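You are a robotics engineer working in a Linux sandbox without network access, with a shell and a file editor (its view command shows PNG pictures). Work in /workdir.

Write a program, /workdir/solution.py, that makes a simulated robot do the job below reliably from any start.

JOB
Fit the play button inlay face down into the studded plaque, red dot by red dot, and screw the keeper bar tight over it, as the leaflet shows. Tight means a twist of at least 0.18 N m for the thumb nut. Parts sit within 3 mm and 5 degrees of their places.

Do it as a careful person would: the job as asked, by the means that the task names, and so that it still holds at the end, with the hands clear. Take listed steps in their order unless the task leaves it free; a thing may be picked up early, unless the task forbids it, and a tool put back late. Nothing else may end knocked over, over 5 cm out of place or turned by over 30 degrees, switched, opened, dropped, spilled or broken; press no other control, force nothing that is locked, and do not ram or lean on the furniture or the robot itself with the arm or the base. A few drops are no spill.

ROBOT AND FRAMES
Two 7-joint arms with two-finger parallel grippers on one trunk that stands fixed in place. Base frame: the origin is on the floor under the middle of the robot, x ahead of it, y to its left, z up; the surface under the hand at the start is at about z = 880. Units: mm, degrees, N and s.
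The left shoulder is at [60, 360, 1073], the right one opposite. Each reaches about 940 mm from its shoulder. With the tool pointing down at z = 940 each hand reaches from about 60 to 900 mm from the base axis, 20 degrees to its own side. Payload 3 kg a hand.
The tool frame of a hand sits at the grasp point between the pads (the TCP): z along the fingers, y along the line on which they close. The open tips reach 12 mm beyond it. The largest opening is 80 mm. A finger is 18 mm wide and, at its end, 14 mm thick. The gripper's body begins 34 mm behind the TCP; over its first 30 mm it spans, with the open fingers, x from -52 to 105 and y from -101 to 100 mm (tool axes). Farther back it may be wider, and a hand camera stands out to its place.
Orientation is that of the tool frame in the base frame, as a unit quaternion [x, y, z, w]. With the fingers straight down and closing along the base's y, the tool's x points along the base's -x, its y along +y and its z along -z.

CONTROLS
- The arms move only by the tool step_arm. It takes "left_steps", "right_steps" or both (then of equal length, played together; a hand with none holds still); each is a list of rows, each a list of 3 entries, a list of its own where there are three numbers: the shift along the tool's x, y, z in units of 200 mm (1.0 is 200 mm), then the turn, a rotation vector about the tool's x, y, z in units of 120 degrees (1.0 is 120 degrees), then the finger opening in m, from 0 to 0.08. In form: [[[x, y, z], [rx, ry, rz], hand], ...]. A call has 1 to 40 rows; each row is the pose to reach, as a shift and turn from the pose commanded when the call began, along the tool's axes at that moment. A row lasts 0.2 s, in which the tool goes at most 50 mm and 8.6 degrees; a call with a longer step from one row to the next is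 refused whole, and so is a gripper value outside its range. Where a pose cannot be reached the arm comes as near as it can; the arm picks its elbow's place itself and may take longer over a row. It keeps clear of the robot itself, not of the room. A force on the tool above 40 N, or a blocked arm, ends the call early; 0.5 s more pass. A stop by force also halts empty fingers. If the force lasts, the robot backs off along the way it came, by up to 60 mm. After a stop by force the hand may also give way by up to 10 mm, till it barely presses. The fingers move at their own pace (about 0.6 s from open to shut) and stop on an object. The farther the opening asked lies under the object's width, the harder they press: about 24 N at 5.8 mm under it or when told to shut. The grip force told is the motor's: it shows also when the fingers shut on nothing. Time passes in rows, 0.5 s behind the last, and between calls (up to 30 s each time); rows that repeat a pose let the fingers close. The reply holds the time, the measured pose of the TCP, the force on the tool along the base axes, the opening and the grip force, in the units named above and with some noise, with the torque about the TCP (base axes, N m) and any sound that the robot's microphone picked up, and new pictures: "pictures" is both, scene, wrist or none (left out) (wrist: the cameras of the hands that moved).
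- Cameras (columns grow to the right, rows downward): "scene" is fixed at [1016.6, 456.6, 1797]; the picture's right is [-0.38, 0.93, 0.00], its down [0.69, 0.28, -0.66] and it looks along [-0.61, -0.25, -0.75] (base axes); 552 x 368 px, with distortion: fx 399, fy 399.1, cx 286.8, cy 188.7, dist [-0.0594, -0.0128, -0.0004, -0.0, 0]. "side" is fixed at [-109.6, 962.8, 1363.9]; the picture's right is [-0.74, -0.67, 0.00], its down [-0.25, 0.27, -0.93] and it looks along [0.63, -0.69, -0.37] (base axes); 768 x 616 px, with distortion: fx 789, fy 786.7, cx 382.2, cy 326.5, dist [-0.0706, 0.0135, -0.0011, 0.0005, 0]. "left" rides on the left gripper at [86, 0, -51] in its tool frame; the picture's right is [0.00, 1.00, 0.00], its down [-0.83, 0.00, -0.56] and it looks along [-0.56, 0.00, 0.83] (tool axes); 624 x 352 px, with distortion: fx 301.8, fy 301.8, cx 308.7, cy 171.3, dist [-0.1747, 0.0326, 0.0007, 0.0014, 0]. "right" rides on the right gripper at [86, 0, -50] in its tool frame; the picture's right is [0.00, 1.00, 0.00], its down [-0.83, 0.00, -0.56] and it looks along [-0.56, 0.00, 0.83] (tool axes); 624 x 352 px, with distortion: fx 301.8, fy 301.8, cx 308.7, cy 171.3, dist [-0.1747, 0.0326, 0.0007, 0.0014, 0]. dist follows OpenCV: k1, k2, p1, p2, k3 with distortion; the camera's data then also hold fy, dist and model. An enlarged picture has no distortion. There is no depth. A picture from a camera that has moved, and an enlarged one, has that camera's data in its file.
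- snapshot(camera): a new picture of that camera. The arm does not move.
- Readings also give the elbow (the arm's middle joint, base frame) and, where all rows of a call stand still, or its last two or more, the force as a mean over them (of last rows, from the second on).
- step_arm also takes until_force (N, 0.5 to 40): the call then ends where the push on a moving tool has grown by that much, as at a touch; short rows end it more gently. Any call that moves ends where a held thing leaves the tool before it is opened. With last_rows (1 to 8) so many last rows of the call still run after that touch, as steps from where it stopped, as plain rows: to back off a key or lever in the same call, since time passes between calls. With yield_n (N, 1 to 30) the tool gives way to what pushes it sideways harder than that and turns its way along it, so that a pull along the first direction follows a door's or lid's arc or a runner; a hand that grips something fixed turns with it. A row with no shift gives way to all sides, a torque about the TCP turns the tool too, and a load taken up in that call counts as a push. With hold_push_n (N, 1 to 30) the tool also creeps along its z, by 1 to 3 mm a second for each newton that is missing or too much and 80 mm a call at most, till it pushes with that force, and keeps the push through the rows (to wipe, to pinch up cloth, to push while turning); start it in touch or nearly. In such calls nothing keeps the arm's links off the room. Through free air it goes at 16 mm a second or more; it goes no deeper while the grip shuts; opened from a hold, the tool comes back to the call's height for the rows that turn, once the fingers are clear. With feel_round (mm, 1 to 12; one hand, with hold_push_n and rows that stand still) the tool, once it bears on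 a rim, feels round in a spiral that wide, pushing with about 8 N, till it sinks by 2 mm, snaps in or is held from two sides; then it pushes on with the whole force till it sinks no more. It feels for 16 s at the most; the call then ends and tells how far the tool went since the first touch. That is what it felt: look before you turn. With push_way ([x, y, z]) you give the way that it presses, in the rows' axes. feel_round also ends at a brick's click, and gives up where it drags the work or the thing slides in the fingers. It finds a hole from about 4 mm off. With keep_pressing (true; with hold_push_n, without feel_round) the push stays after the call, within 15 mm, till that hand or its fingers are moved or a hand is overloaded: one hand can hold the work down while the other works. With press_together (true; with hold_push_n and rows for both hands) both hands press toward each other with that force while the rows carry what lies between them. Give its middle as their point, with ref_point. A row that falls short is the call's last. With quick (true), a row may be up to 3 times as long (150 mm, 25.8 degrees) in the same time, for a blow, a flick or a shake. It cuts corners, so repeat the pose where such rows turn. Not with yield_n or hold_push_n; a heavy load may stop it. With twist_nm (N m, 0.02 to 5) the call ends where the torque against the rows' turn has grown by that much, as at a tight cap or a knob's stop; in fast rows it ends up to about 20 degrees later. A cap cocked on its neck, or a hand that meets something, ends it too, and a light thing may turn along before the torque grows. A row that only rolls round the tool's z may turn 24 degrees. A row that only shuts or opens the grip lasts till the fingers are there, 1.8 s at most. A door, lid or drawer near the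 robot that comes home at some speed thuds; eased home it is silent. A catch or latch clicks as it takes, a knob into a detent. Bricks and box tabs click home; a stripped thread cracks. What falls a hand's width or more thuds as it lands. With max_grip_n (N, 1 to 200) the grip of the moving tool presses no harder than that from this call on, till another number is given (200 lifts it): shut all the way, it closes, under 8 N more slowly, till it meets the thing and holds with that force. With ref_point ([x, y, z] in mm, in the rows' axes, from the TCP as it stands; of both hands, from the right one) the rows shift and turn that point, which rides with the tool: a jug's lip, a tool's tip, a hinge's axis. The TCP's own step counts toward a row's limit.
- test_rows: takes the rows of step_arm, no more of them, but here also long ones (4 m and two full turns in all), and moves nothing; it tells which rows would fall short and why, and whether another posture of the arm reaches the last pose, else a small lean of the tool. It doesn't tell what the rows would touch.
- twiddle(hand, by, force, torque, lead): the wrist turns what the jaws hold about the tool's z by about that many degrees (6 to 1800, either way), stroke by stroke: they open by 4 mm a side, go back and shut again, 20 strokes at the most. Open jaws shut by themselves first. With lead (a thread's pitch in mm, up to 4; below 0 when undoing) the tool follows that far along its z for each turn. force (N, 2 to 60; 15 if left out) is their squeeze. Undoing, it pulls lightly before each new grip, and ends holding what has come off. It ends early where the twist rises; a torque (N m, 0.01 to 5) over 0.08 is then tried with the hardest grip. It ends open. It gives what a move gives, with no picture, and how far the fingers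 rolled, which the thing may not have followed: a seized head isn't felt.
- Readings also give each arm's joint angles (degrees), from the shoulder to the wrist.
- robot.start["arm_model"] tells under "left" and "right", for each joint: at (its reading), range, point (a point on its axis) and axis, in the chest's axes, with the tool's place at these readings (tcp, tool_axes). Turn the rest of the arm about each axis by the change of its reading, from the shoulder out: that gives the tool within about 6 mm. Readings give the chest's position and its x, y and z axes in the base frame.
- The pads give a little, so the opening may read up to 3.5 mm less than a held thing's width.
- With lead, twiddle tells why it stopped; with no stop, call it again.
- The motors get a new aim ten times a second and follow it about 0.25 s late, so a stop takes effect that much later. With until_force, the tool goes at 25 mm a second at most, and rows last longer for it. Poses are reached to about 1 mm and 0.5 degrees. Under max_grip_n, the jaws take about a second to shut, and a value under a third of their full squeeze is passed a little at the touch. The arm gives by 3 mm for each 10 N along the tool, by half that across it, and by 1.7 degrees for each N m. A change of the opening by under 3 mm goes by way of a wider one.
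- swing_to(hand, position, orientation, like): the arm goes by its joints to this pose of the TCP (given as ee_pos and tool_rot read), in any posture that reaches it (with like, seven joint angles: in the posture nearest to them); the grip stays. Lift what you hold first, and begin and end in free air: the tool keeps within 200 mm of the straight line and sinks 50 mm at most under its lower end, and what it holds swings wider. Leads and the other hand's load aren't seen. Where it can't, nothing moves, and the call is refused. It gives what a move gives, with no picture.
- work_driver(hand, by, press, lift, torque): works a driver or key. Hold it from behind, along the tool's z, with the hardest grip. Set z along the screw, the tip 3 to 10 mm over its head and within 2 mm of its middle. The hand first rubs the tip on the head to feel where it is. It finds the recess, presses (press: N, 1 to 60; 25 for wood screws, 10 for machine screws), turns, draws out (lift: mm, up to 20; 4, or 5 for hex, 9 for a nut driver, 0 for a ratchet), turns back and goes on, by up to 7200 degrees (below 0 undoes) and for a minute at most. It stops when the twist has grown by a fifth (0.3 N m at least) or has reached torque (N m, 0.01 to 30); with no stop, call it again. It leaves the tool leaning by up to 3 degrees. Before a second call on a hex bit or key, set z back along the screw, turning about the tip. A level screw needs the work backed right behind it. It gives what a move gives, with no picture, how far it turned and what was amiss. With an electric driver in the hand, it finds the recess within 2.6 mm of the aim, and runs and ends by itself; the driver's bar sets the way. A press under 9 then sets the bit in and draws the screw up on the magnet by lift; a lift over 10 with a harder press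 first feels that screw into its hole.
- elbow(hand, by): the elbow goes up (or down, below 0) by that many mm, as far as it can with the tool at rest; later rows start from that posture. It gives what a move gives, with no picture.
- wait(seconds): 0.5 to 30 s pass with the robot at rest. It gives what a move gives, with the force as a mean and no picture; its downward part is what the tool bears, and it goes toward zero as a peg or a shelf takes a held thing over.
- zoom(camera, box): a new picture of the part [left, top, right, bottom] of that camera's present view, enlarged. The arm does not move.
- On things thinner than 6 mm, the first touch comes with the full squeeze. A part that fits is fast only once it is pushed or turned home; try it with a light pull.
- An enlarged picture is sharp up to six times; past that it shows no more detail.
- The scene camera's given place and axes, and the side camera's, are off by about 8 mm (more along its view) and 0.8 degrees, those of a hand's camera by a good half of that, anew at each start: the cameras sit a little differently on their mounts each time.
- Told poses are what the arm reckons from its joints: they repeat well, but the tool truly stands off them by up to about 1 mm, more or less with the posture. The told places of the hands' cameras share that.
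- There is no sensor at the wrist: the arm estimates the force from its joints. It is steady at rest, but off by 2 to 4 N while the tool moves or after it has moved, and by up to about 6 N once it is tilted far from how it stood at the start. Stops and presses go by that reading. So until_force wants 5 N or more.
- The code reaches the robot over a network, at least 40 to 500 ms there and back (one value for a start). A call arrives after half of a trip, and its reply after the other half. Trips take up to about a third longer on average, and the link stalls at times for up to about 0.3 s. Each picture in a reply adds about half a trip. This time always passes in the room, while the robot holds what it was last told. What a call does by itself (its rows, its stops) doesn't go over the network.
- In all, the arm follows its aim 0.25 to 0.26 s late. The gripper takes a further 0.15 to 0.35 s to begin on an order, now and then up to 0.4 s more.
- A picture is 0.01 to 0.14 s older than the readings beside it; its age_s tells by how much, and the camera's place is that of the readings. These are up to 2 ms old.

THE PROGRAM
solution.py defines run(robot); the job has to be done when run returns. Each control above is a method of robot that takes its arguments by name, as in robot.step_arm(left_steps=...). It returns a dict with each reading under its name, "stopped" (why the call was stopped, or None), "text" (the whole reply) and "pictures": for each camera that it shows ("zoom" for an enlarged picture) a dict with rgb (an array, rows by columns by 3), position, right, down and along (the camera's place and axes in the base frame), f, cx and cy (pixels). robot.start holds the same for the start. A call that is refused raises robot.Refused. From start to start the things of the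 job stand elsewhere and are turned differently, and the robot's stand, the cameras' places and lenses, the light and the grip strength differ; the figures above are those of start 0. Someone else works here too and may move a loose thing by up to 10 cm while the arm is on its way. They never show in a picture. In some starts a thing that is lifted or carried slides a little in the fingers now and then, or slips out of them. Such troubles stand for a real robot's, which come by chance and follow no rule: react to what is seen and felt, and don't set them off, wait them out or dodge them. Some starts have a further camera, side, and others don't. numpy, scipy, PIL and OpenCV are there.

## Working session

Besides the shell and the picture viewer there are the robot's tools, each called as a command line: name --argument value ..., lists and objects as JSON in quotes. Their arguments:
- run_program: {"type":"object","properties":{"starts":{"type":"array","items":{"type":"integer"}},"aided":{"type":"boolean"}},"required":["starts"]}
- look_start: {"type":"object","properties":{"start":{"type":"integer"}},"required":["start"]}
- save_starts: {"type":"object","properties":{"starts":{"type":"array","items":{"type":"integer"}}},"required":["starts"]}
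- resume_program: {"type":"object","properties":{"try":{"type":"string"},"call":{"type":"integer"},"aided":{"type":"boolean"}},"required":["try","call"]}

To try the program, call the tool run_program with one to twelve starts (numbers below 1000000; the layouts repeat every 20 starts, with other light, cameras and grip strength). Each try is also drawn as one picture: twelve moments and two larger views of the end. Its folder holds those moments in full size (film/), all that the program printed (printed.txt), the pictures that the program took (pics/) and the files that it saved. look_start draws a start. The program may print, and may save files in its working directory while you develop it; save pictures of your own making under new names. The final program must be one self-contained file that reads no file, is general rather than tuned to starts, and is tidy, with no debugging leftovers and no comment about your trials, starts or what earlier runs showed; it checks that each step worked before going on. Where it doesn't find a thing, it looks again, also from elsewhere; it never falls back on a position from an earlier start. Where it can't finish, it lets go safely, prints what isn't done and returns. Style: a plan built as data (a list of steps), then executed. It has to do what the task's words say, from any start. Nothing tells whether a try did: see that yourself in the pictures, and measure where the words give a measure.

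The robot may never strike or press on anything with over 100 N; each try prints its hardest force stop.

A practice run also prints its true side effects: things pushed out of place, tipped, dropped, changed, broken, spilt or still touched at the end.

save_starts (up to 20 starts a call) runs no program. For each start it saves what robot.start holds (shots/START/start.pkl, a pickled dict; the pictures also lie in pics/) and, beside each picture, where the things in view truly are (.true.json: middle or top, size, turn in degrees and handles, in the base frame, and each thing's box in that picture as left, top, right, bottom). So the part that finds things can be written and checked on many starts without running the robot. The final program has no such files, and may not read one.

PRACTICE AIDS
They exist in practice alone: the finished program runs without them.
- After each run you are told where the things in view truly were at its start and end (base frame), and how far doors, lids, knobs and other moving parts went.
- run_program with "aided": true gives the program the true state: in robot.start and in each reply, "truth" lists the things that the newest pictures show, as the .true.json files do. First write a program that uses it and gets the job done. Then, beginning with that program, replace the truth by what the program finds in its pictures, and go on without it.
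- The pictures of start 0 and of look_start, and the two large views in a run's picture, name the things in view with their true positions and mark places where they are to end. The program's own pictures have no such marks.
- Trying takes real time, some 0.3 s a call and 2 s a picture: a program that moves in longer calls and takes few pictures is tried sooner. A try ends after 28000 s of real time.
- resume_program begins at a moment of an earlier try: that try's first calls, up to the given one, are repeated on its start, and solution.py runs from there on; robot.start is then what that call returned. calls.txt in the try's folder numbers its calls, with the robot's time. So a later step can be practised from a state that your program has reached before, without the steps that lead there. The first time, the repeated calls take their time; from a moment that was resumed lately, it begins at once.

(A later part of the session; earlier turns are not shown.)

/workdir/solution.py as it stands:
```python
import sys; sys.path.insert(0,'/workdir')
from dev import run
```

run_program --starts '[195,180,182,184,187,190,183,188,192,196]' --aided true

```text
start 195: the program ran to its end; ended at 780 s after 378 calls; force stops 0; side effects: none; picture: runs/023_start195/film.png
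truly, at the start (base frame, mm): play button inlay middle [605.0, 245.0, 908.0], turned -90.0 degrees; keeper bar middle [553.0, -119.0, 899.0], turned -115.0 degrees; thumb nut middle [595.0, 174.0, 901.0], turned 96.0 degrees; thumb nut middle [660.0, -43.0, 901.0], turned 157.0 degrees; studded plaque middle [605.0, 70.0, 918.0], turned -90.0 degrees; button kit board middle [605.0, 70.0, 892.0], turned -90.0 degrees; paint pyramid middle [676.0, -380.0, 903.0], turned -91.0 degrees; painted plaque middle [739.0, -423.0, 936.0], turned -90.0 degrees; cork mat middle [850.0, -25.0, 882.0], turned -89.0 degrees; paint pyramid middle [798.0, -370.0, 903.0], turned -52.0 degrees; play button leaflet middle [609.0, 607.0, 1013.0], turned -91.0 degrees; mixing cup middle [775.0, 165.0, 908.0], turned -90.0 degrees; resin mould middle [790.0, 325.0, 888.0], turned -90.0 degrees
truly, at the end (base frame, mm): play button inlay middle [629.0, 70.0, 910.0], turned -91.0 degrees; keeper bar middle [613.0, -55.0, 905.0], turned -145.0 degrees; thumb nut middle [595.0, 174.0, 901.0], turned 96.0 degrees; thumb nut middle [666.0, -69.0, 901.0], turned 158.0 degrees; play button leaflet middle [609.0, 607.0, 1013.0], turned -91.0 degrees; paint pyramid middle [676.0, -380.0, 903.0], turned -91.0 degrees; painted plaque middle [739.0, -423.0, 936.0], turned -90.0 degrees; paint pyramid middle [693.0, -485.0, 903.0], turned -79.0 degrees
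truly, parts that move: glue gun switch slides from 0 (shut) to 8 (open) mm: 0 at the start, 0 to 0 on the way, 0 at the end; glue gun trigger slides from 0 (shut) to 10 (open) mm: -0 at the start, -0 to -0 on the way, -0 at the end
[126s] PLACED bar 0 -72 0; [151s] hand met something over bar; [176s] hand met something over bar; [209s] DRAG [ -7. -25.]; [259s] DRAG [-13. -23.]; [309s] DRAG [-13. -23.]; [322s] hand met something over bar; [347s] hand met something over bar; [383s] DRAG [  0. -40.]; [450s] DRAG [  0. -26.]; [468s] blocked beside bar; [498s] blocked beside bar; [534s] DRAG [  0. -26.]; [560s] PLACED bar 64 0 90; [600s] hand met something over bar; [664s] hand met something over bar; [739s] DRAG [26.  0.]; [771s] PLACED bar -25 -120 45; [772s] Stopped: bar could not be put in place. Not done: lay bar over studs
twists [] t 779.5 cpu 173

start 180: the program ran to its end; ended at 568 s after 293 calls; force stops 0; side effects: none; picture: runs/023_start180/film.png
truly, at the start (base frame, mm): play button inlay middle [555.0, 195.0, 908.0], turned -90.0 degrees; keeper bar middle [568.0, -96.0, 899.0], turned 179.0 degrees; thumb nut middle [555.0, -236.0, 901.0], turned 50.0 degrees; thumb nut middle [462.0, -227.0, 901.0], turned -152.0 degrees; studded plaque middle [555.0, 20.0, 918.0], turned -90.0 degrees; button kit board middle [555.0, 20.0, 892.0], turned -90.0 degrees; mixing cup middle [725.0, 115.0, 908.0], turned -90.0 degrees; paint pyramid middle [626.0, -430.0, 903.0], turned -91.0 degrees; resin mould middle [740.0, 275.0, 888.0], turned -90.0 degrees; painted plaque middle [689.0, -473.0, 936.0], turned -90.0 degrees; glue gun switch middle [893.0, 165.0, 1001.0], slid to 0.0 (shut 0.0, open 8.0); lid middle [900.0, 285.0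, 1008.0], turned -80.0 degrees; paint pyramid middle [747.0, -420.0, 903.0], turned -52.0 degrees; hot glue gun middle [874.0, 165.0, 949.0], turned 180.0 degrees; glue gun trigger middle [879.0, 165.0, 935.0], slid to -0.0 (shut 0.0, open 10.0)
truly, at the end (base frame, mm): play button inlay middle [581.0, 19.0, 910.0], turned -90.0 degrees; keeper bar middle [581.0, 19.0, 920.0], turned -90.0 degrees; thumb nut middle [580.0, -38.0, 937.0], turned 66.0 degrees; thumb nut middle [462.0, -227.0, 901.0], turned -152.0 degrees; play button leaflet middle [563.0, 560.0, 1013.0], turned -85.0 degrees; paint pyramid middle [626.0, -430.0, 903.0], turned -91.0 degrees; painted plaque middle [689.0, -473.0, 936.0], turned -90.0 degrees; paint pyramid middle [643.0, -535.0, 903.0], turned -79.0 degrees; paint pyramid middle [747.0, -420.0, 903.0], turned -52.0 degrees; lid middle [735.0, 585.0, 936.0], turned -90.0 degrees
truly, parts that move: glue gun switch slides from 0 (shut) to 8 (open) mm: 0 at the start, 0 to 0 on the way, 0 at the end; glue gun trigger slides from 0 (shut) to 10 (open) mm: -0 at the start, -0 to -0 on the way, -0 at the end
[209s] nut!; [239s] nut is no longer where it was; [280s] nut!; [319s] nut!; [359s] nut!; [397s] nut!; [435s] nut!; [473s] nut!; [510s] nut!
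twists [] t 567.5 cpu 78

start 182: the program ran to its end; ended at 365 s after 234 calls; force stops 0; side effects: none; picture: runs/023_start182/film.png
truly, at the start (base frame, mm): play button inlay middle [555.0, 145.0, 908.0], turned -90.0 degrees; keeper bar middle [644.0, -226.0, 899.0], turned 165.0 degrees; thumb nut middle [473.0, -238.0, 901.0], turned 30.0 degrees; thumb nut middle [490.0, -326.0, 886.0], turned 78.0 degrees; studded plaque middle [555.0, -30.0, 918.0], turned -90.0 degrees; button kit board middle [555.0, -30.0, 892.0], turned -90.0 degrees; mixing cup middle [725.0, 65.0, 908.0], turned -90.0 degrees; painted plaque middle [689.0, -523.0, 936.0], turned -90.0 degrees; paint pyramid middle [626.0, -480.0, 903.0], turned -91.0 degrees; resin mould middle [740.0, 225.0, 888.0], turned -90.0 degrees; glue gun switch middle [893.0, 115.0, 1001.0], slid to 0.0 (shut 0.0, open 8.0); paint pyramid middle [748.0, -470.0, 903.0], turned -52.0 degrees; hot glue gun middle [874.0, 115.0, 949.0], turned 180.0 degrees; glue gun trigger middle [879.0, 115.0, 935.0], slid to -0.0 (shut 0.0, open 10.0); paint pyramid middle [643.0, -585.0, 903.0], turned -79.0 degrees; lid middle [900.0, 235.0, 1008.0], turned -80.0 degrees
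truly, at the end (base frame, mm): play button inlay middle [581.0, -30.0, 910.0], turned -90.0 degrees; keeper bar middle [580.0, -29.0, 920.0], turned -90.0 degrees; thumb nut middle [580.0, -86.0, 937.0], turned 148.0 degrees; thumb nut middle [490.0, -326.0, 886.0], turned 78.0 degrees; play button leaflet middle [559.0, 480.0, 1013.0], turned -95.0 degrees; paint pyramid middle [626.0, -480.0, 903.0], turned -91.0 degrees; painted plaque middle [689.0, -523.0, 936.0], turned -90.0 degrees; lid middle [735.0, 535.0, 936.0], turned -90.0 degrees; paint pyramid middle [643.0, -585.0, 903.0], turned -79.0 degrees; paint pyramid middle [748.0, -470.0, 903.0], turned -52.0 degrees
truly, parts that move: glue gun switch slides from 0 (shut) to 8 (open) mm: 0 at the start, 0 to 0 on the way, 0 at the end; glue gun trigger slides from 0 (shut) to 10 (open) mm: -0 at the start, -0 to -0 on the way, -0 at the end
[166s] nut!; [201s] nut!; [234s] nut!; [264s] nut!; [296s] nut!; [355s] nut!
twists [] t 365.1 cpu 54

start 184: the program ran to its end; ended at 616 s after 404 calls; force stops 0; side effects: none; picture: runs/023_start184/film.png
truly, at the start (base frame, mm): play button inlay middle [555.0, 195.0, 908.0], turned -90.0 degrees; keeper bar middle [639.0, -191.0, 899.0], turned -117.0 degrees; thumb nut middle [435.0, -130.0, 890.0], turned -30.0 degrees; thumb nut middle [625.0, 125.0, 901.0], turned 58.0 degrees; studded plaque middle [555.0, 20.0, 918.0], turned -90.0 degrees; button kit board middle [555.0, 20.0, 892.0], turned -90.0 degrees; mixing cup middle [725.0, 115.0, 908.0], turned -90.0 degrees; paint pyramid middle [626.0, -430.0, 903.0], turned -91.0 degrees; painted plaque middle [689.0, -473.0, 936.0], turned -90.0 degrees; resin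 mould middle [740.0, 275.0, 888.0], turned -90.0 degrees; paint pyramid middle [747.0, -420.0, 903.0], turned -52.0 degrees; glue gun switch middle [893.0, 165.0, 1001.0], slid to 0.0 (shut 0.0, open 8.0); paint pyramid middle [643.0, -535.0, 903.0], turned -79.0 degrees; lid middle [900.0, 285.0, 1008.0], turned -80.0 degrees; glue gun trigger middle [879.0, 165.0, 935.0], slid to -0.0 (shut 0.0, open 10.0); hot glue gun middle [874.0, 165.0, 949.0], turned 180.0 degrees
truly, at the end (base frame, mm): play button inlay middle [580.0, 20.0, 910.0], turned -90.0 degrees; keeper bar middle [580.0, 20.0, 920.0], turned -89.0 degrees; thumb nut middle [505.0, 25.0, 920.0], turned -132.0 degrees; thumb nut middle [580.0, -37.0, 937.0], turned 127.0 degrees; play button leaflet middle [541.0, 552.0, 1013.0], turned -92.0 degrees; paint pyramid middle [626.0, -430.0, 903.0], turned -91.0 degrees; painted plaque middle [689.0, -473.0, 936.0], turned -90.0 degrees; paint pyramid middle [643.0, -535.0, 903.0], turned -79.0 degrees; paint pyramid middle [747.0, -420.0, 903.0], turned -52.0 degrees; lid middle [735.0, 585.0, 936.0], turned -90.0 degrees
truly, parts that move: glue gun switch slides from 0 (shut) to 8 (open) mm: 0 at the start, 0 to 0 on the way, 0 at the end; glue gun trigger slides from 0 (shut) to 10 (open) mm: -0 at the start, -0 to -0 on the way, -0 at the end; curing start key slides from 0 (shut) to 2 (open) mm: -0 at the start, -0 to -0 on the way, -0 at the end
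[198s] nut!; [221s] nut is no longer where it was; [251s] nut!; [280s] nut!; [308s] nut!; [337s] nut!; [367s] nut!; [392s] nut!; [421s] nut!; [472s] nut!; [520s] nut!; [561s] nut!
twists [] t 616.4 cpu 95

start 187: the program ran to its end; ended at 567 s after 389 calls; force stops 0; side effects: pb nut1 on the floor; picture: runs/023_start187/film.png
truly, at the start (base frame, mm): play button inlay middle [655.0, 145.0, 908.0], turned -90.0 degrees; keeper bar middle [694.0, -184.0, 899.0], turned 10.0 degrees; thumb nut middle [603.0, -333.0, 886.0], turned -147.0 degrees; thumb nut middle [535.0, -273.0, 890.0], turned 91.0 degrees; studded plaque middle [655.0, -30.0, 918.0], turned -90.0 degrees; button kit board middle [655.0, -30.0, 892.0], turned -90.0 degrees
truly, at the end (base frame, mm): play button inlay middle [681.0, -30.0, 910.0], turned -90.0 degrees; keeper bar middle [681.0, -31.0, 920.0], turned 90.0 degrees; thumb nut middle [681.0, -87.0, 937.0], turned 33.0 degrees; thumb nut middle [368.0, -352.0, 6.0], turned -58.0 degrees; play button leaflet middle [663.0, 466.0, 1013.0], turned -87.0 degrees; paint pyramid middle [726.0, -480.0, 903.0], turned -91.0 degrees
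truly, parts that move: glue gun switch slides from 0 (shut) to 8 (open) mm: 0 at the start, 0 to 0 on the way, 0 at the end; glue gun trigger slides from 0 (shut) to 10 (open) mm: -0 at the start, -0 to -0 on the way, -0 at the end
[162s] nut!; [183s] nut is no longer where it was; [219s] nut!; [252s] nut!; [278s] nut!; [333s] nut!; [360s] nut!; [383s] nut!; [465s] nut!; [497s] nut!; [525s] nut!
twists [] t 566.7 cpu 91

start 190: the program ran to its end; ended at 451 s after 292 calls; force stops 0; side effects: none; picture: runs/023_start190/film.png
truly, at the start (base frame, mm): play button inlay middle [455.0, 245.0, 908.0], turned -90.0 degrees; keeper bar middle [354.0, -112.0, 899.0], turned -98.0 degrees; thumb nut middle [580.0, 48.0, 887.0], turned 56.0 degrees; thumb nut middle [468.0, -151.0, 901.0], turned 137.0 degrees; paint pyramid middle [526.0, -380.0, 903.0], turned -91.0 degrees; painted plaque middle [589.0, -423.0, 936.0], turned -90.0 degrees; lid middle [800.0, 335.0, 1008.0], turned -80.0 degrees; paint pyramid middle [648.0, -370.0, 903.0], turned -52.0 degrees; resin mould middle [640.0, 325.0, 888.0], turned -90.0 degrees; glue gun switch middle [793.0, 215.0, 1001.0], slid to 0.0 (shut 0.0, open 8.0); mixing cup middle [625.0, 165.0, 908.0], turned -90.0 degrees; hot glue gun middle [774.0, 215.0, 949.0], turned 180.0 degrees; glue gun trigger middle [779.0, 215.0, 935.0], slid to -0.0 (shut 0.0, open 10.0); resin bottle middle [800.0, 335.0, 946.0], turned -80.0 degrees; paint pyramid middle [543.0, -485.0, 903.0], turned -79.0 degrees; cork mat middle [700.0, -25.0, 882.0], turned -89.0 degrees
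truly, at the end (base frame, mm): play button inlay middle [480.0, 70.0, 910.0], turned -90.0 degrees; keeper bar middle [480.0, 70.0, 920.0], turned -90.0 degrees; thumb nut middle [580.0, 48.0, 887.0], turned 56.0 degrees; thumb nut middle [480.0, 13.0, 937.0], turned -95.0 degrees; painted plaque middle [589.0, -423.0, 936.0], turned -90.0 degrees; paint pyramid middle [526.0, -380.0, 903.0], turned -91.0 degrees; paint pyramid middle [543.0, -485.0, 903.0], turned -79.0 degrees; play button leaflet middle [450.0, 622.0, 1013.0], turned -94.0 degrees; paint pyramid middle [648.0, -370.0, 903.0], turned -52.0 degrees; paint pyramid middle [667.0, -484.0, 903.0], turned -82.0 degrees; lid middle [800.0, 335.0, 1008.0], turned -80.0 degrees; resin mould middle [640.0, 325.0, 888.0], turned -90.0 degrees; lid middle [635.0, 635.0, 936.0], turned -90.0 degrees; glue gun switch middle [793.0, 215.0, 1001.0], slid to 0.0 (shut 0.0, open 8.0); mixing cup middle [625.0, 165.0, 908.0], turned -90.0 degrees; glitter jar middle [635.0, 635.0, 909.0], turned -90.0 degrees
truly, parts that move: glue gun switch slides from 0 (shut) to 8 (open) mm: 0 at the start, 0 to 0 on the way, 0 at the end; glue gun trigger slides from 0 (shut) to 10 (open) mm: -0 at the start, -0 to -0 on the way, -0 at the end
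[118s] bar is no longer where it was; [202s] nut!; [233s] nut!; [262s] nut!; [291s] nut!; [320s] nut!; [349s] nut!; [378s] nut!; [407s] nut!
twists [] t 451.4 cpu 85

start 183: the program ran to its end; ended at 221 s after 109 calls; force stops 0; side effects: none; picture: runs/023_start183/film.png
truly, at the start (base frame, mm): play button inlay middle [505.0, 95.0, 908.0], turned -90.0 degrees; keeper bar middle [552.0, -216.0, 899.0], turned -17.0 degrees; thumb nut middle [402.0, -274.0, 901.0], turned 118.0 degrees; thumb nut middle [524.0, -354.0, 886.0], turned -40.0 degrees; mixing cup middle [675.0, 15.0, 908.0], turned -90.0 degrees; glue gun switch middle [843.0, 65.0, 1001.0], slid to 0.0 (shut 0.0, open 8.0); studded plaque middle [505.0, -80.0, 918.0], turned -90.0 degrees; button kit board middle [505.0, -80.0, 892.0], turned -90.0 degrees; lid middle [850.0, 185.0, 1008.0], turned -80.0 degrees; hot glue gun middle [824.0, 65.0, 949.0], turned 180.0 degrees; glue gun trigger middle [829.0, 65.0, 935.0], slid to -0.0 (shut 0.0, open 10.0); resin mould middle [690.0, 175.0, 888.0], turned -90.0 degrees; paint pyramid middle [576.0, -530.0, 903.0], turned -91.0 degrees; painted plaque middle [639.0, -573.0, 936.0], turned -90.0 degrees; resin bottle middle [850.0, 185.0, 946.0], turned -80.0 degrees; cork mat middle [750.0, -175.0, 882.0], turned -88.0 degrees
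truly, at the end (base frame, mm): play button inlay middle [529.0, -79.0, 910.0], turned -90.0 degrees; keeper bar middle [552.0, -216.0, 899.0], turned -17.0 degrees; thumb nut middle [402.0, -274.0, 901.0], turned 118.0 degrees; thumb nut middle [524.0, -354.0, 886.0], turned -40.0 degrees; play button leaflet middle [506.0, 417.0, 1013.0], turned -90.0 degrees; lid middle [685.0, 485.0, 936.0], turned -90.0 degrees; paint pyramid middle [576.0, -530.0, 903.0], turned -91.0 degrees; painted plaque middle [639.0, -573.0, 936.0], turned -90.0 degrees; glitter jar middle [685.0, 485.0, 909.0], turned -90.0 degrees; paint pyramid middle [698.0, -520.0, 903.0], turned -52.0 degrees; paint pyramid middle [593.0, -635.0, 903.0], turned -79.0 degrees; resin scale tare button middle [679.0, 575.0, 899.0], slid to -0.0 (shut 0.0, open 2.0)
truly, parts that move: glue gun switch slides from 0 (shut) to 8 (open) mm: 0 at the start, 0 to 0 on the way, 0 at the end; glue gun trigger slides from 0 (shut) to 10 (open) mm: -0 at the start, -0 to -0 on the way, -0 at the end; resin scale tare button slides from 0 (shut) to 2 (open) mm: -0 at the start, -0 to -0 on the way, -0 at the end
[81s] inlay!; [117s] inlay!; [164s] inlay!; [210s] inlay!
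twists [] t 220.5 cpu 80

start 188: the program ran to its end; ended at 355 s after 154 calls; force stops 0; side effects: none; picture: runs/023_start188/film.png
truly, at the start (base frame, mm): play button inlay middle [605.0, 145.0, 908.0], turned -90.0 degrees; keeper bar middle [654.0, -258.0, 899.0], turned -94.0 degrees; thumb nut middle [729.0, -242.0, 886.0], turned -74.0 degrees; thumb nut middle [549.0, -333.0, 886.0], turned 48.0 degrees; paint pyramid middle [676.0, -480.0, 903.0], turned -91.0 degrees; painted plaque middle [739.0, -523.0, 936.0], turned -90.0 degrees; mixing cup middle [775.0, 65.0, 908.0], turned -90.0 degrees; studded plaque middle [605.0, -30.0, 918.0], turned -90.0 degrees; resin mould middle [790.0, 225.0, 888.0], turned -90.0 degrees; button kit board middle [605.0, -30.0, 892.0], turned -90.0 degrees; paint pyramid middle [693.0, -585.0, 903.0], turned -79.0 degrees; paint pyramid middle [797.0, -470.0, 903.0], turned -52.0 degrees; glue gun switch middle [943.0, 115.0, 1001.0], slid to 0.0 (shut 0.0, open 8.0); lid middle [950.0, 235.0, 1008.0], turned -80.0 degrees; hot glue gun middle [924.0, 115.0, 949.0], turned 180.0 degrees; glue gun trigger middle [929.0, 115.0, 935.0], slid to -0.0 (shut 0.0, open 10.0)
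truly, at the end (base frame, mm): play button inlay middle [631.0, -30.0, 910.0], turned -90.0 degrees; keeper bar middle [654.0, -258.0, 899.0], turned -94.0 degrees; thumb nut middle [729.0, -242.0, 886.0], turned -74.0 degrees; thumb nut middle [549.0, -333.0, 886.0], turned 48.0 degrees; play button leaflet middle [633.0, 521.0, 1013.0], turned -93.0 degrees; paint pyramid middle [676.0, -480.0, 903.0], turned -91.0 degrees; painted plaque middle [739.0, -523.0, 936.0], turned -90.0 degrees; paint pyramid middle [693.0, -585.0, 903.0], turned -79.0 degrees
truly, parts that move: glue gun switch slides from 0 (shut) to 8 (open) mm: 0 at the start, 0 to 0 on the way, 0 at the end; glue gun trigger slides from 0 (shut) to 10 (open) mm: -0 at the start, -0 to -0 on the way, -0 at the end
[71s] inlay!; [133s] inlay!; [170s] inlay is no longer where it was; [245s] inlay!; [293s] inlay!; [345s] inlay!
twists [] t 355.3 cpu 148

start 192: the program ran to its end; ended at 498 s after 242 calls; force stops 0; side effects: none; picture: runs/023_start192/film.png
truly, at the start (base frame, mm): play button inlay middle [605.0, 195.0, 908.0], turned -90.0 degrees; keeper bar middle [668.0, -197.0, 899.0], turned -159.0 degrees; thumb nut middle [708.0, -99.0, 901.0], turned 104.0 degrees; thumb nut middle [485.0, -200.0, 890.0], turned 92.0 degrees; studded plaque middle [605.0, 20.0, 918.0], turned -90.0 degrees; paint pyramid middle [676.0, -430.0, 903.0], turned -91.0 degrees; button kit board middle [605.0, 20.0, 892.0], turned -90.0 degrees; mixing cup middle [775.0, 115.0, 908.0], turned -90.0 degrees; painted plaque middle [739.0, -473.0, 936.0], turned -90.0 degrees; paint pyramid middle [693.0, -535.0, 903.0], turned -79.0 degrees; resin mould middle [790.0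, 275.0, 888.0], turned -90.0 degrees; paint pyramid middle [797.0, -420.0, 903.0], turned -52.0 degrees; glue gun switch middle [943.0, 165.0, 1001.0], slid to 0.0 (shut 0.0, open 8.0); hot glue gun middle [924.0, 165.0, 949.0], turned 180.0 degrees; lid middle [950.0, 285.0, 1008.0], turned -80.0 degrees; glue gun trigger middle [929.0, 165.0, 935.0], slid to -0.0 (shut 0.0, open 10.0)
truly, at the end (base frame, mm): play button inlay middle [631.0, 20.0, 910.0], turned -90.0 degrees; keeper bar middle [668.0, -197.0, 899.0], turned -159.0 degrees; thumb nut middle [708.0, -99.0, 901.0], turned 104.0 degrees; thumb nut middle [485.0, -200.0, 890.0], turned 92.0 degrees; play button leaflet middle [608.0, 542.0, 1013.0], turned -88.0 degrees; paint pyramid middle [676.0, -430.0, 903.0], turned -91.0 degrees; painted plaque middle [739.0, -473.0, 936.0], turned -90.0 degrees; paint pyramid middle [693.0, -535.0, 903.0], turned -79.0 degrees
truly, parts that move: glue gun switch slides from 0 (shut) to 8 (open) mm: 0 at the start, 0 to 0 on the way, 0 at the end; glue gun trigger slides from 0 (shut) to 10 (open) mm: -0 at the start, -0 to -0 on the way, -0 at the end
[75s] inlay!; [151s] inlay!; [226s] inlay!; [304s] inlay!; [355s] inlay!; [430s] inlay!
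twists [] t 498.1 cpu 164

start 196: the program ran to its end; ended at 403 s after 171 calls; force stops 0; side effects: none; picture: runs/023_start196/film.png
truly, at the start (base frame, mm): play button inlay middle [605.0, 95.0, 908.0], turned -90.0 degrees; keeper bar middle [637.0, -274.0, 899.0], turned -170.0 degrees; thumb nut middle [503.0, -305.0, 901.0], turned -136.0 degrees; thumb nut middle [624.0, -350.0, 890.0], turned 140.0 degrees; studded plaque middle [605.0, -80.0, 918.0], turned -90.0 degrees; button kit board middle [605.0, -80.0, 892.0], turned -90.0 degrees; paint pyramid middle [676.0, -530.0, 903.0], turned -91.0 degrees; mixing cup middle [775.0, 15.0, 908.0], turned -90.0 degrees; painted plaque middle [739.0, -573.0, 936.0], turned -90.0 degrees; paint pyramid middle [693.0, -635.0, 903.0], turned -79.0 degrees; paint pyramid middle [798.0, -520.0, 903.0], turned -52.0 degrees; resin mould middle [790.0, 175.0, 888.0], turned -90.0 degrees; glue gun switch middle [943.0, 65.0, 1001.0], slid to 0.0 (shut 0.0, open 8.0)
truly, at the end (base frame, mm): play button inlay middle [631.0, -80.0, 910.0], turned -90.0 degrees; keeper bar middle [637.0, -274.0, 899.0], turned -170.0 degrees; thumb nut middle [503.0, -305.0, 901.0], turned -136.0 degrees; thumb nut middle [624.0, -350.0, 890.0], turned 140.0 degrees; play button leaflet middle [620.0, 441.0, 1013.0], turned -86.0 degrees; paint pyramid middle [676.0, -530.0, 903.0], turned -91.0 degrees; painted plaque middle [739.0, -573.0, 936.0], turned -90.0 degrees
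truly, parts that move: glue gun switch slides from 0 (shut) to 8 (open) mm: 0 at the start, 0 to 0 on the way, 0 at the end; curing start key slides from 0 (shut) to 2 (open) mm: -0 at the start, -0 to -0 on the way, -0 at the end
[84s] inlay!; [132s] inlay!; [180s] inlay!; [228s] inlay!; [274s] inlay!; [393s] inlay!
twists [] t 402.9 cpu 170
```

```bash
cd /workdir; cp core.py solution.py; ./LL runs/023_start187 145 440 | grep -E "TRUE|DROP|##|take>|insert>tr|set_down" | sed -E "s/\('(bar|lay)'[^)]*\),? ?//g; s/ Fz.*//" | awk '/TRUE/{if($0==p)next; p=$0}1' | cut -c1-130 | head -70
```

```text
   TRUE [('nut', [603, -333, 886], -147, 0), ('nut', [535, -273, 890], 91, 40)]
86 pick>take>fingers r 159.9 [530.2, -273.8, 897.7] yaw 1 tl 0
## the nut left the fingers; trying again
   TRUE [('nut', [603, -333, 886], -147, 0), ('nut', [368, -352, 6], -58, 180)]
   TRUE [('nut', [595, -389, 886], -147, 0), ('nut', [368, -352, 6], -58, 180)]
## the nut is no longer where it was; trying again
119 pick>take>fingers r 210.9 [595.6, -389, 896.1] yaw -90 tl 0
   TRUE [('nut', [595, -389, 963], -147, 0), ('nut', [368, -352, 6], -58, 180)]
   DROP at row 9
123 insert>tr r 218.6 [618.2, -113.4, 972.3] yaw 74 tl 1
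## the nut left the fingers; trying again
   TRUE [('nut', [606, -261, 901], -79, 0), ('nut', [368, -352, 6], -58, 180)]
141 pick>take>fingers r 244.0 [606.7, -261.3, 910.6] yaw -90 tl 0
   TRUE [('nut', [606, -261, 963], -79, 1), ('nut', [368, -352, 6], -58, 180)]
   DROP at row 11
145 insert>tr r 251.5 [620.1, -101.7, 971.4] yaw 74 tl 1
## the nut left the fingers; trying again
   TRUE [('nut', [613, -167, 901], 18, 0), ('nut', [368, -352, 6], -58, 180)]
163 pick>take>fingers r 272.2 [614.1, -167.6, 911.7] yaw -0 tl 0
   TRUE [('nut', [613, -168, 962], 18, 1), ('nut', [368, -352, 6], -58, 180)]
   DROP at row 5
167 insert>tr r 278.5 [681.5, -85.7, 970.6] yaw 90 tl 1
## the nut left the fingers; trying again
   TRUE [('nut', [624, -122, 906], 30, 46), ('nut', [368, -352, 6], -58, 180)]
185 pick>take>fingers r 302.2 [625.6, -127.4, 913.7] yaw 92 tl 0
   TRUE [('nut', [625, -122, 964], 29, 46), ('nut', [368, -352, 6], -58, 180)]
189 set_down>tr r 306.6 [600.8, -31.5, 972.4] yaw 90 tl 20
190 set_down>move r 307.9 [601.5, -31.6, 946.4] yaw 90 tl 20
191 set_down>feel r 310.4 [601.6, -31.7, 932.8] yaw 90 tl 20
192 set_down>fingers r 311.4 [601.6, -31.8, 932.8] yaw 90 tl 20
193 set_down>tr r 312.3 [601, -31.3, 972.1] yaw 90 tl 20
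   TRUE [('nut', [602, -25, 920], 46, 0), ('nut', [368, -352, 6], -58, 180)]
205 pick>take>fingers r 326.9 [601.9, -25, 929.3] yaw 90 tl 0
   TRUE [('nut', [602, -25, 963], 46, 0), ('nut', [368, -352, 6], -58, 180)]
   DROP at row 1
209 insert>tr r 332.6 [681.4, -87.4, 971.3] yaw 90 tl 1
## the nut left the fingers; trying again
   TRUE [('nut', [616, -71, 920], 47, 0), ('nut', [368, -352, 6], -58, 180)]
227 pick>take>fingers r 353.6 [617.3, -71.5, 930] yaw -0 tl 0
   TRUE [('nut', [616, -72, 962], 46, 1), ('nut', [368, -352, 6], -58, 180)]
   DROP at row 9
231 insert>tr r 360.1 [681.3, -86.7, 971.1] yaw 90 tl 1
## the nut left the fingers; trying again
   TRUE [('nut', [621, -84, 920], 120, 0), ('nut', [368, -352, 6], -58, 180)]
249 pick>take>fingers r 381.2 [621.8, -85, 929.6] yaw -0 tl 0
## the nut left the fingers; trying again
   TRUE [('nut', [622, -127, 906], -104, 154), ('nut', [368, -352, 6], -58, 180)]
269 pick>take>fingers r 405.5 [622.8, -130.3, 910.5] yaw 94 tl 0
   TRUE [('nut', [622, -126, 967], -104, 155), ('nut', [368, -352, 6], -58, 180)]
273 set_down>tr r 409.9 [601.6, -32.9, 972.1] yaw 90 tl 20
274 set_down>move r 411.2 [601.4, -32.7, 938.7] yaw 90 tl 20
275 set_down>feel r 413.2 [601.3, -32.2, 929.1] yaw 90 tl 20
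276 set_down>fingers r 414.4 [601.6, -32.6, 929.1] yaw 90 tl 20
277 set_down>tr r 415.3 [601.3, -32.6, 971.9] yaw 90 tl 20
   TRUE [('nut', [602, -30, 920], -107, 180), ('nut', [368, -352, 6], -58, 180)]
288 pick>take>fingers r 428.9 [602, -29.3, 927] yaw 90 tl 0
   TRUE [('nut', [602, -30, 965], -107, 180), ('nut', [368, -352, 6], -58, 180)]
   TRUE [('nut', [622, -74, 1193], 180, 90), ('nut', [368, -352, 6], -58, 180)]
```

```bash
cd /workdir; ls; wc -l core.py; cmp core.py solution.py && echo same; sed -n 1,330p core.py
```

```text
L
LL
S
__pycache__
ba.py
base.py
base2.py
cal.pkl
core.py
core_015.py
core_018.py
dev.py
drops.json
e1.py
ed.py
fits.pkl
fl.py
fm.py
good_019.py
lg.py
mont.py
ortho.py
pics
runs
see.py
shots
solution.py
start0
stub.py
t1.py
t2.py
t3.py
t4.py
t5.py
t6.py
t7.py
tl.py
tw.py
tw2.py
v
1292 core.py
same
"""Fit the play button inlay into the studded plaque and screw the keeper bar tight over it.

Every thing is found with the hand cameras: a colour-and-outline search gives its rough place, and
a model of its edges, fitted to close pictures, gives its pose. Poses are 4 x 4 matrices in mm.
The plaque's frame lies on its top face in the middle of the pocket, with y along the studs.
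The job itself is the list PLAN at the end of the file.
"""
from contextlib import suppress
from dataclasses import dataclass
from itertools import product

import cv2
import numpy as np
from numpy.linalg import inv, norm
from scipy.spatial.transform import Rotation

X, Y, Z = np.eye(3)


class Retry(Exception):
    """An attempt went wrong in a way that a new look and a new attempt may mend."""


class Stuck(Exception):
    """A step cannot be finished."""


# ---------------------------------------------------------------------------------------- geometry

def turn(axis, degrees=1.0):
    return cv2.Rodrigues(np.radians(degrees) * np.asarray(axis, float))[0]


def rotvec(R):
    return Rotation.from_matrix(R).as_rotvec(degrees=True)


def pose(at=(0, 0, 0), R=np.eye(3)):
    T = np.eye(4)
    T[:3, :3], T[:3, 3] = R, at
    return T


def place(T):
    return T[:3, 3]


def carry(T, points):
    return np.asarray(points, float) @ T[:3, :3].T + place(T)


def shifted(T, by):
    return pose(place(T) + by, T[:3, :3])


def at_height(T, z):
    return shifted(T, (z - T[2, 3]) * Z)


def unit(v):
    return v / np.maximum(norm(v, axis=-1, keepdims=True), 1e-9)


def heading(v):
    return np.degrees(np.arctan2(v[1], v[0]))


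def wrap(degrees):
    return (degrees + 180) % 360 - 180


def tilt(T):
    return np.degrees(np.arccos(np.clip(T[2, 2], -1, 1)))


def down(yaw, pitch=0.0):
    """The fingers point down. At yaw 0 they close along y; a pitch raises the camera."""
    return turn(Z, yaw) @ turn(Y, 180 + pitch)


def corners(T, half):
    return carry(T, np.array(list(product((-1, 1), repeat=3))) * half)


def patch(half_x, half_y, at=(0, 0, 0), step=2.0):
    xs, ys = (np.linspace(-h, h, int(2 * h / step) + 1) for h in (half_x, half_y))
    return np.array([(x, y, 0) for x in xs for y in ys]) + at


def rim(half_x, half_y, radius, at=(0, 0, 0), face=1, wall=True, step=3.0):
    """Edge points along a rounded rectangle. Each has a place, an outward normal and the normals
    of the two faces that meet there; it shows where one of those faces does."""
    points, normals = [], []
    for quarter in range(4):
        a, b = (half_x, half_y) if quarter % 2 == 0 else (half_y, half_x)
        n, m = round(2 * (b - radius) / step), round(radius * np.pi / 2 / step)
        along = np.r_[(2 * np.arange(n) + 1) / max(n, 1) - 1, np.ones(m)] * (b - radius)
        angle = np.r_[np.zeros(n), (np.arange(m) + 0.5) / max(m, 1) * np.pi / 2]
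        out = np.c_[np.cos(angle), np.sin(angle), 0 * angle]
        core = np.c_[np.full(n + m, a - radius), along, 0 * angle]
        R = turn(Z, 90 * quarter)
        points.append((core + radius * out) @ R.T + at)
        normals.append(out @ R.T)
    points, normals = np.vstack(points), np.vstack(normals)
    flat = np.tile(face * Z, (len(points), 1))
    return np.stack([points, normals, flat, normals if wall else flat], axis=1)


def ring(radius, at=(0, 0, 0), face=1, wall=False, n=16):
    return rim(radius, radius, radius, at, face, wall, 2 * np.pi * radius / n)


def beyond(edges, axis, limit):
    return edges[np.abs(edges[:, 0, axis]) > limit]


# ------------------------------------------------------------------------------ the kit's drawings

@dataclass(eq=False)
class Kind:
    """A part. Its frame lies in its middle, with z up; the fingers close along its y."""
    name: str
    half: tuple             # half its size
    edges: np.ndarray       # for fitting
    outline: np.ndarray     # for the rough search, as is `paint`: (colour, points, weight)
    paint: list
    yaws: range             # the turns that the rough search tries
    likely: float           # the score from which a place is worth a close look
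    leans: list             # the ways it may lie, from where that search finds it
    slopes: list = (np.eye(3),)     # of the planes in which a close view is searched
    spins: tuple = (0,)     # the turns about z in which it looks the same
    shifts: tuple = (0,)    # where along its x it may be gripped
    clearance: float = 0    # of the finger tips over its foot
    flat: float = 15        # up to this lean it is gripped as if it lay flat
    clear: float = 0.62     # the quality from which a fit to a loose part is trusted


PLAQUE_OUTSIDE = np.vstack([
    rim(89, 73, 2, (-25, 0, 0), step=5),
    beyond(rim(45, 14, 8, wall=False), 0, 30),
    ring(4.4, (36, 32, 0), n=24)])
PLAQUE_POCKET = beyond(rim(27.8, 42.8, 4.5, wall=False), 1, 16)
PLAQUE = Kind(
    "plaque", (70, 80, 5),
    edges=np.vstack([PLAQUE_OUTSIDE, PLAQUE_POCKET, rim(21, 36, 6, (0, 0, -10), wall=False)]),
    outline=np.vstack([PLAQUE_OUTSIDE, PLAQUE_POCKET]),
    paint=[("red", patch(2, 2, (36, 32, 0)), 0.3)],
    yaws=range(-45, 46, 3), likely=0.8, leans=[])

INLAY_DOT = (32, -19.1, 6)
INLAY = Kind(
    "inlay", (42, 27, 6),
    edges=np.vstack([rim(42, 27, 4, 6 * Z), rim(42, 27, 4, -5.5 * Z, -1, step=6), ring(4.4, INLAY_DOT, n=24)]),
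    outline=rim(42, 27, 4),
    paint=[("red", patch(2, 2, (32, -19, 0)), 0.5)],
    yaws=range(0, 360, 5), likely=0.88,
    leans=[pose(-6 * Z, turn(axis, 8)) for axis in (0 * Z, X, -X, Y, -Y)],
    slopes=[turn(turn(Z, way) @ Y, lean) for lean, step in ((0, 360), (22, 45), (38, 30), (52, 30))
            for way in range(0, 360, step)],
    shifts=(0, -12, 12, -22, 22), clearance=3, flat=70)

BAR = Kind(
    "keeper bar", (70, 10, 4.5),
    edges=np.vstack([rim(70, 9.9, 4, 4.5 * face * Z, face, step=4) for face in (1, -1)]
                    + [ring(3.7, (x, 0, 4.5 * face), face) for x in (-57, 57) for face in (1, -1)]),
    outline=rim(70, 10, 4, step=6),
    paint=[("brown", patch(68, 6), 1.2), ("brown", rim(76, 18, 0)[:, 0], -0.3),
           ("brown", np.vstack([patch(14, 6, (x, 0, 0)) for x in (-88, 88)]), -0.7)],
    yaws=range(0, 180, 3), likely=0.9,
    leans=[pose((x, y, 0), turn(X, roll)) for roll in range(-60, 91, 30) for x in (-8, 0, 8) for y in (-4, 0, 4)]
    + [pose((x, 0, 0), turn(Y, pitch) @ turn(X, roll)) for pitch in (-24, -16, -8, 8, 16, 24)
       for roll in (0, 90) for x in (-6, 6)],
    spins=(0, 180), shifts=(0, -12, 12, -24, 24), clearance=2, flat=30)

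NUT = Kind(
    "thumb nut", (12.8, 12.8, 6.5),
    edges=np.vstack([ring(12.8, 6.5 * Z, 1, True, 40), ring(12.8, -2.5 * Z, -1, True, 40),
                     ring(3.3, 6.5 * Z, n=20), ring(3.3, -6.5 * Z, -1, n=20), ring(7.5, -6.5 * Z, -1, n=24)]),
    outline=np.zeros((0, 4, 3)),
    paint=[("brass", patch(8, 8), 1.5), ("brass", ring(20)[:, 0], -0.8)],
    yaws=range(1), likely=0.55,
    leans=[pose(R=turn(Z, way) @ turn(Y, lean)) @ pose(-2 * Z) for lean in (0, 25, 50, 75, 105, 130, 155, 180)
           for way in (range(0, 360, 45) if lean % 180 else (0,))],
    spins=tuple(range(0, 360, 10)), clearance=4, flat=12, clear=0.55)
NUT_UPSIDE_DOWN = pose(4 * Z, turn(X, 180))


@dataclass(eq=False)
class Seat:
    """Where a part belongs, in the plaque's frame."""
    kind: Kind
    pose: np.ndarray
    entry: float            # how high over its rest the part meets the pocket or the stud
    play: float             # how far the fingers may open to let go
    leeway: float = 4.5     # how far off its middle the part may be held
    thread: float = 0       # how high over the seat it rests until it is screwed down


POCKET = Seat(INLAY, pose(-4 * Z, turn(Z, 90)), entry=10, play=5)
STUDS = Seat(BAR, pose(6.5 * Z, turn(Z, 90)), entry=25, play=12, leeway=29)
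RIGHT_STUD, LEFT_STUD = (Seat(NUT, pose((0, y, 17.5)), entry=10, play=9, thread=6) for y in (-57, 57))
PITCH = 1.0                 # of the thread
TIGHT = 0.21                # N m, with a margin over the 0.18 that count as tight

BOARD = (pose((-25, 0, -26.5)), (110, 260, 7.5))
SLAB = (pose((-25, 0, -9.5)), (89, 73, 9.5))
FIXTURES = [BOARD, SLAB,
            (pose((-25, 0, -14)), (99, 83, 5)),                                      # its fences
            *[(pose((0, y, 13.5)), (8, 8, 13.5)) for y in (-57, 57)],                # studs
            *[(pose((-25, 175 + y, -15.5)), (30, 4, 3.5)) for y in (-28, 28)]]       # the inlay's rails
RESTS = {INLAY: [(-25, 175, -12), (-25, -170, -19)],                                 # to set a part down
         BAR: [(-80, 0, 0), (-60, -170, -19), (10, -170, -19)],
         NUT: [(-80, 0, 0), (-80, -40, 0), (-80, 40, 0), (-25, -170, -19)]}
GROUNDS = [((25, -85, -13), (200, 340), 1),     # to search: (middle, span, share of the usual score that will do)
           ((-25, 0, 12), (100, 90), 0.75)]     # a part that has fallen on the plaque may lie aslant
LOOKOUTS = [(-25, -130), (-25, 130), (70, -80), (-25, -300), (70, 80), (-70, -30)]
CARRY = 58                  # the TCP's height over the plaque at which a held part clears the studs,
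HANG = 21                   # if it hangs no lower than this under the TCP


# ------------------------------------------------------------------------------------------ vision

class View:
    """A picture from a hand camera. `mount` corrects that camera's told pose in all of its views."""

    def __init__(self, picture, mount):
        self.rgb = np.asarray(picture["rgb"], np.float32)
        self.told = pose(picture["position"], np.array([picture[k] for k in ("right", "down", "along")]).T)
        self.mount = mount
        self.focal = np.array([picture["f"], picture.get("fy", picture["f"])])
        self.middle = np.array([picture["cx"], picture["cy"]]) - 0.5
        self.size = np.array(self.rgb.shape[1::-1])
        self.bend = picture.get("dist", (0, 0))[:2]
        self.blockers = []
        self.tensors = {}

    @property
    def camera(self):
        return self.told @ self.mount

    def project(self, points):
        camera = self.camera
        local = (points - place(camera)) @ camera[:3, :3]
        xy = local[..., :2] / np.maximum(local[..., 2:], 1)
        r2 = np.minimum((xy ** 2).sum(-1, keepdims=True), 2.5)
        return xy * (1 + self.bend[0] * r2 + self.bend[1] * r2 ** 2) * self.focal + self.middle

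    def shows(self, points):
        """Which points are in the picture, and not behind one of the boxes in `blockers`."""
        pixels = self.project(points)
        shown = ((pixels > 3) & (pixels < self.size - 4)).all(-1)
        for box, half in self.blockers:
            back = inv(box)
            eye = carry(back, place(self.camera))
            ray = carry(back, points) - eye + 1e-9
            a, b = (-eye - half) / ray, (half - eye) / ray
            enter, leave = np.minimum(a, b).max(-1), np.maximum(a, b).min(-1)
            shown &= (enter > leave) | (enter > 0.995) | (leave < 0)
        return shown

    def tensor(self, blur):
        blur = 2 ** (round(2 * np.log2(np.clip(blur, 1, 8))) / 2)
        if blur not in self.tensors:
            self.tensors[blur] = edge_tensor(self.rgb, blur)
        return self.tensors[blur]


FAINT = 0.02                # an edge of this contrast counts half
CELL = 2.0                  # mm to a cell in the rough search


def sample(image, pixels):
    pixels = pixels.astype(np.float32)
    return cv2.remap(image, pixels[..., 0], pixels[..., 1], cv2.INTER_LINEAR, borderMode=cv2.BORDER_REPLICATE)


def edge_tensor(rgb, blur):
    """For each pixel: the squared colour contrast, and that times the cosine and sine of twice its direction."""
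    smooth = cv2.GaussianBlur(rgb, (0, 0), blur)
    grey = smooth.mean(2, keepdims=True)
    level = cv2.GaussianBlur(grey, (0, 0), 4 * blur)[..., None] + 15
    gy, gx = (g * blur / level for g in np.gradient(grey + 2.5 * (smooth - grey), axis=(0, 1)))
    return np.dstack([p.mean(2) for p in (gx * gx + gy * gy, gx * gx - gy * gy, 2 * gx * gy)]).astype(np.float32)


def colours(rgb):
    """For each pixel, how much it looks like each of the kit's colours."""
    logs = np.log(rgb + 5)
    red, yellow = logs[..., 0] - logs[..., 1], logs[..., :2].mean(2) - logs[..., 2]
    return {"brass": np.clip((yellow - red) / 0.8, 0, 1),
            "brown": np.clip((red - 0.35 * yellow) / 0.3, 0, 1) * np.clip(yellow / 0.15, 0, 1),
            "red": np.clip((red - 0.3) / 0.5, 0, 1)}


def shows_dot(view, T):
    """Whether an inlay's red dot is seen where the pose T has it."""
    points = carry(T, patch(2, 2, INLAY_DOT))
    return colours(sample(view.rgb, view.project(points)[None]))["red"].mean() > 0.5


def scan(view, kind, middle, span, count=1, slope=np.eye(3)):
    """Search a plane round `middle` for a part. Gives (score, pose) of the best places."""
    size = max(np.abs(points).max() for points in [kind.outline[:, 0]] + [p for _, p, _ in kind.paint] if len(points))
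    border = int(1.3 * size / CELL) + 2
    xs, ys = (CELL * np.arange(-n - border, n + border + 1) for n in np.int_(np.array(span) / CELL))
    grid = np.stack(np.meshgrid(xs, ys, [0], indexing="ij"), -1)[:, :, 0] @ slope.T + middle
    density = view.focal[0] / norm(middle - place(view.camera))
    rgb = sample(cv2.GaussianBlur(view.rgb, (0, 0), 0.4 * CELL * density), view.project(grid))
    contrast, cos, sin = np.moveaxis(edge_tensor(rgb, 1), 2, 0)
    layers = dict(colours(rgb), cos=cos / (contrast + 0.03 ** 2), sin=sin / (contrast + 0.03 ** 2))
    shown = view.shows(grid)
    scores = []
    for yaw in kind.yaws:
        R = turn(Z, yaw)
        nx, ny, _ = R @ kind.outline[:, 1].T
        terms = [("cos", kind.outline[:, 0], ny ** 2 - nx ** 2), ("sin", kind.outline[:, 0], 2 * nx * ny)]
        kernels = {}
        for layer, points, weight in (terms if len(nx) else []) + kind.paint:
            kernel = kernels.setdefault(layer, np.zeros((2 * border + 1,) * 2, np.float32))
            cells = np.round((points @ R.T)[:, :2] / CELL).astype(int) + border
            np.add.at(kernel, tuple(cells.T), weight / len(points))
        scores.append(sum(cv2.filter2D(np.float32(layers[layer] * shown), -1, kernel, borderType=cv2.BORDER_CONSTANT)
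                          for layer, kernel in kernels.items()))
    inner = (slice(border, -border),) * 2
    best, which, grid = np.max(scores, 0)[inner], np.argmax(scores, 0)[inner], grid[inner]
    found = []
    for _ in range(count):
        cell = np.unravel_index(best.argmax(), best.shape)
        found.append((best[cell], pose(grid[cell], slope @ turn(Z, kind.yaws[which[cell]]))))
        best[norm(grid - grid[cell], axis=-1) < 1.5 * kind.half[0]] = -1
```

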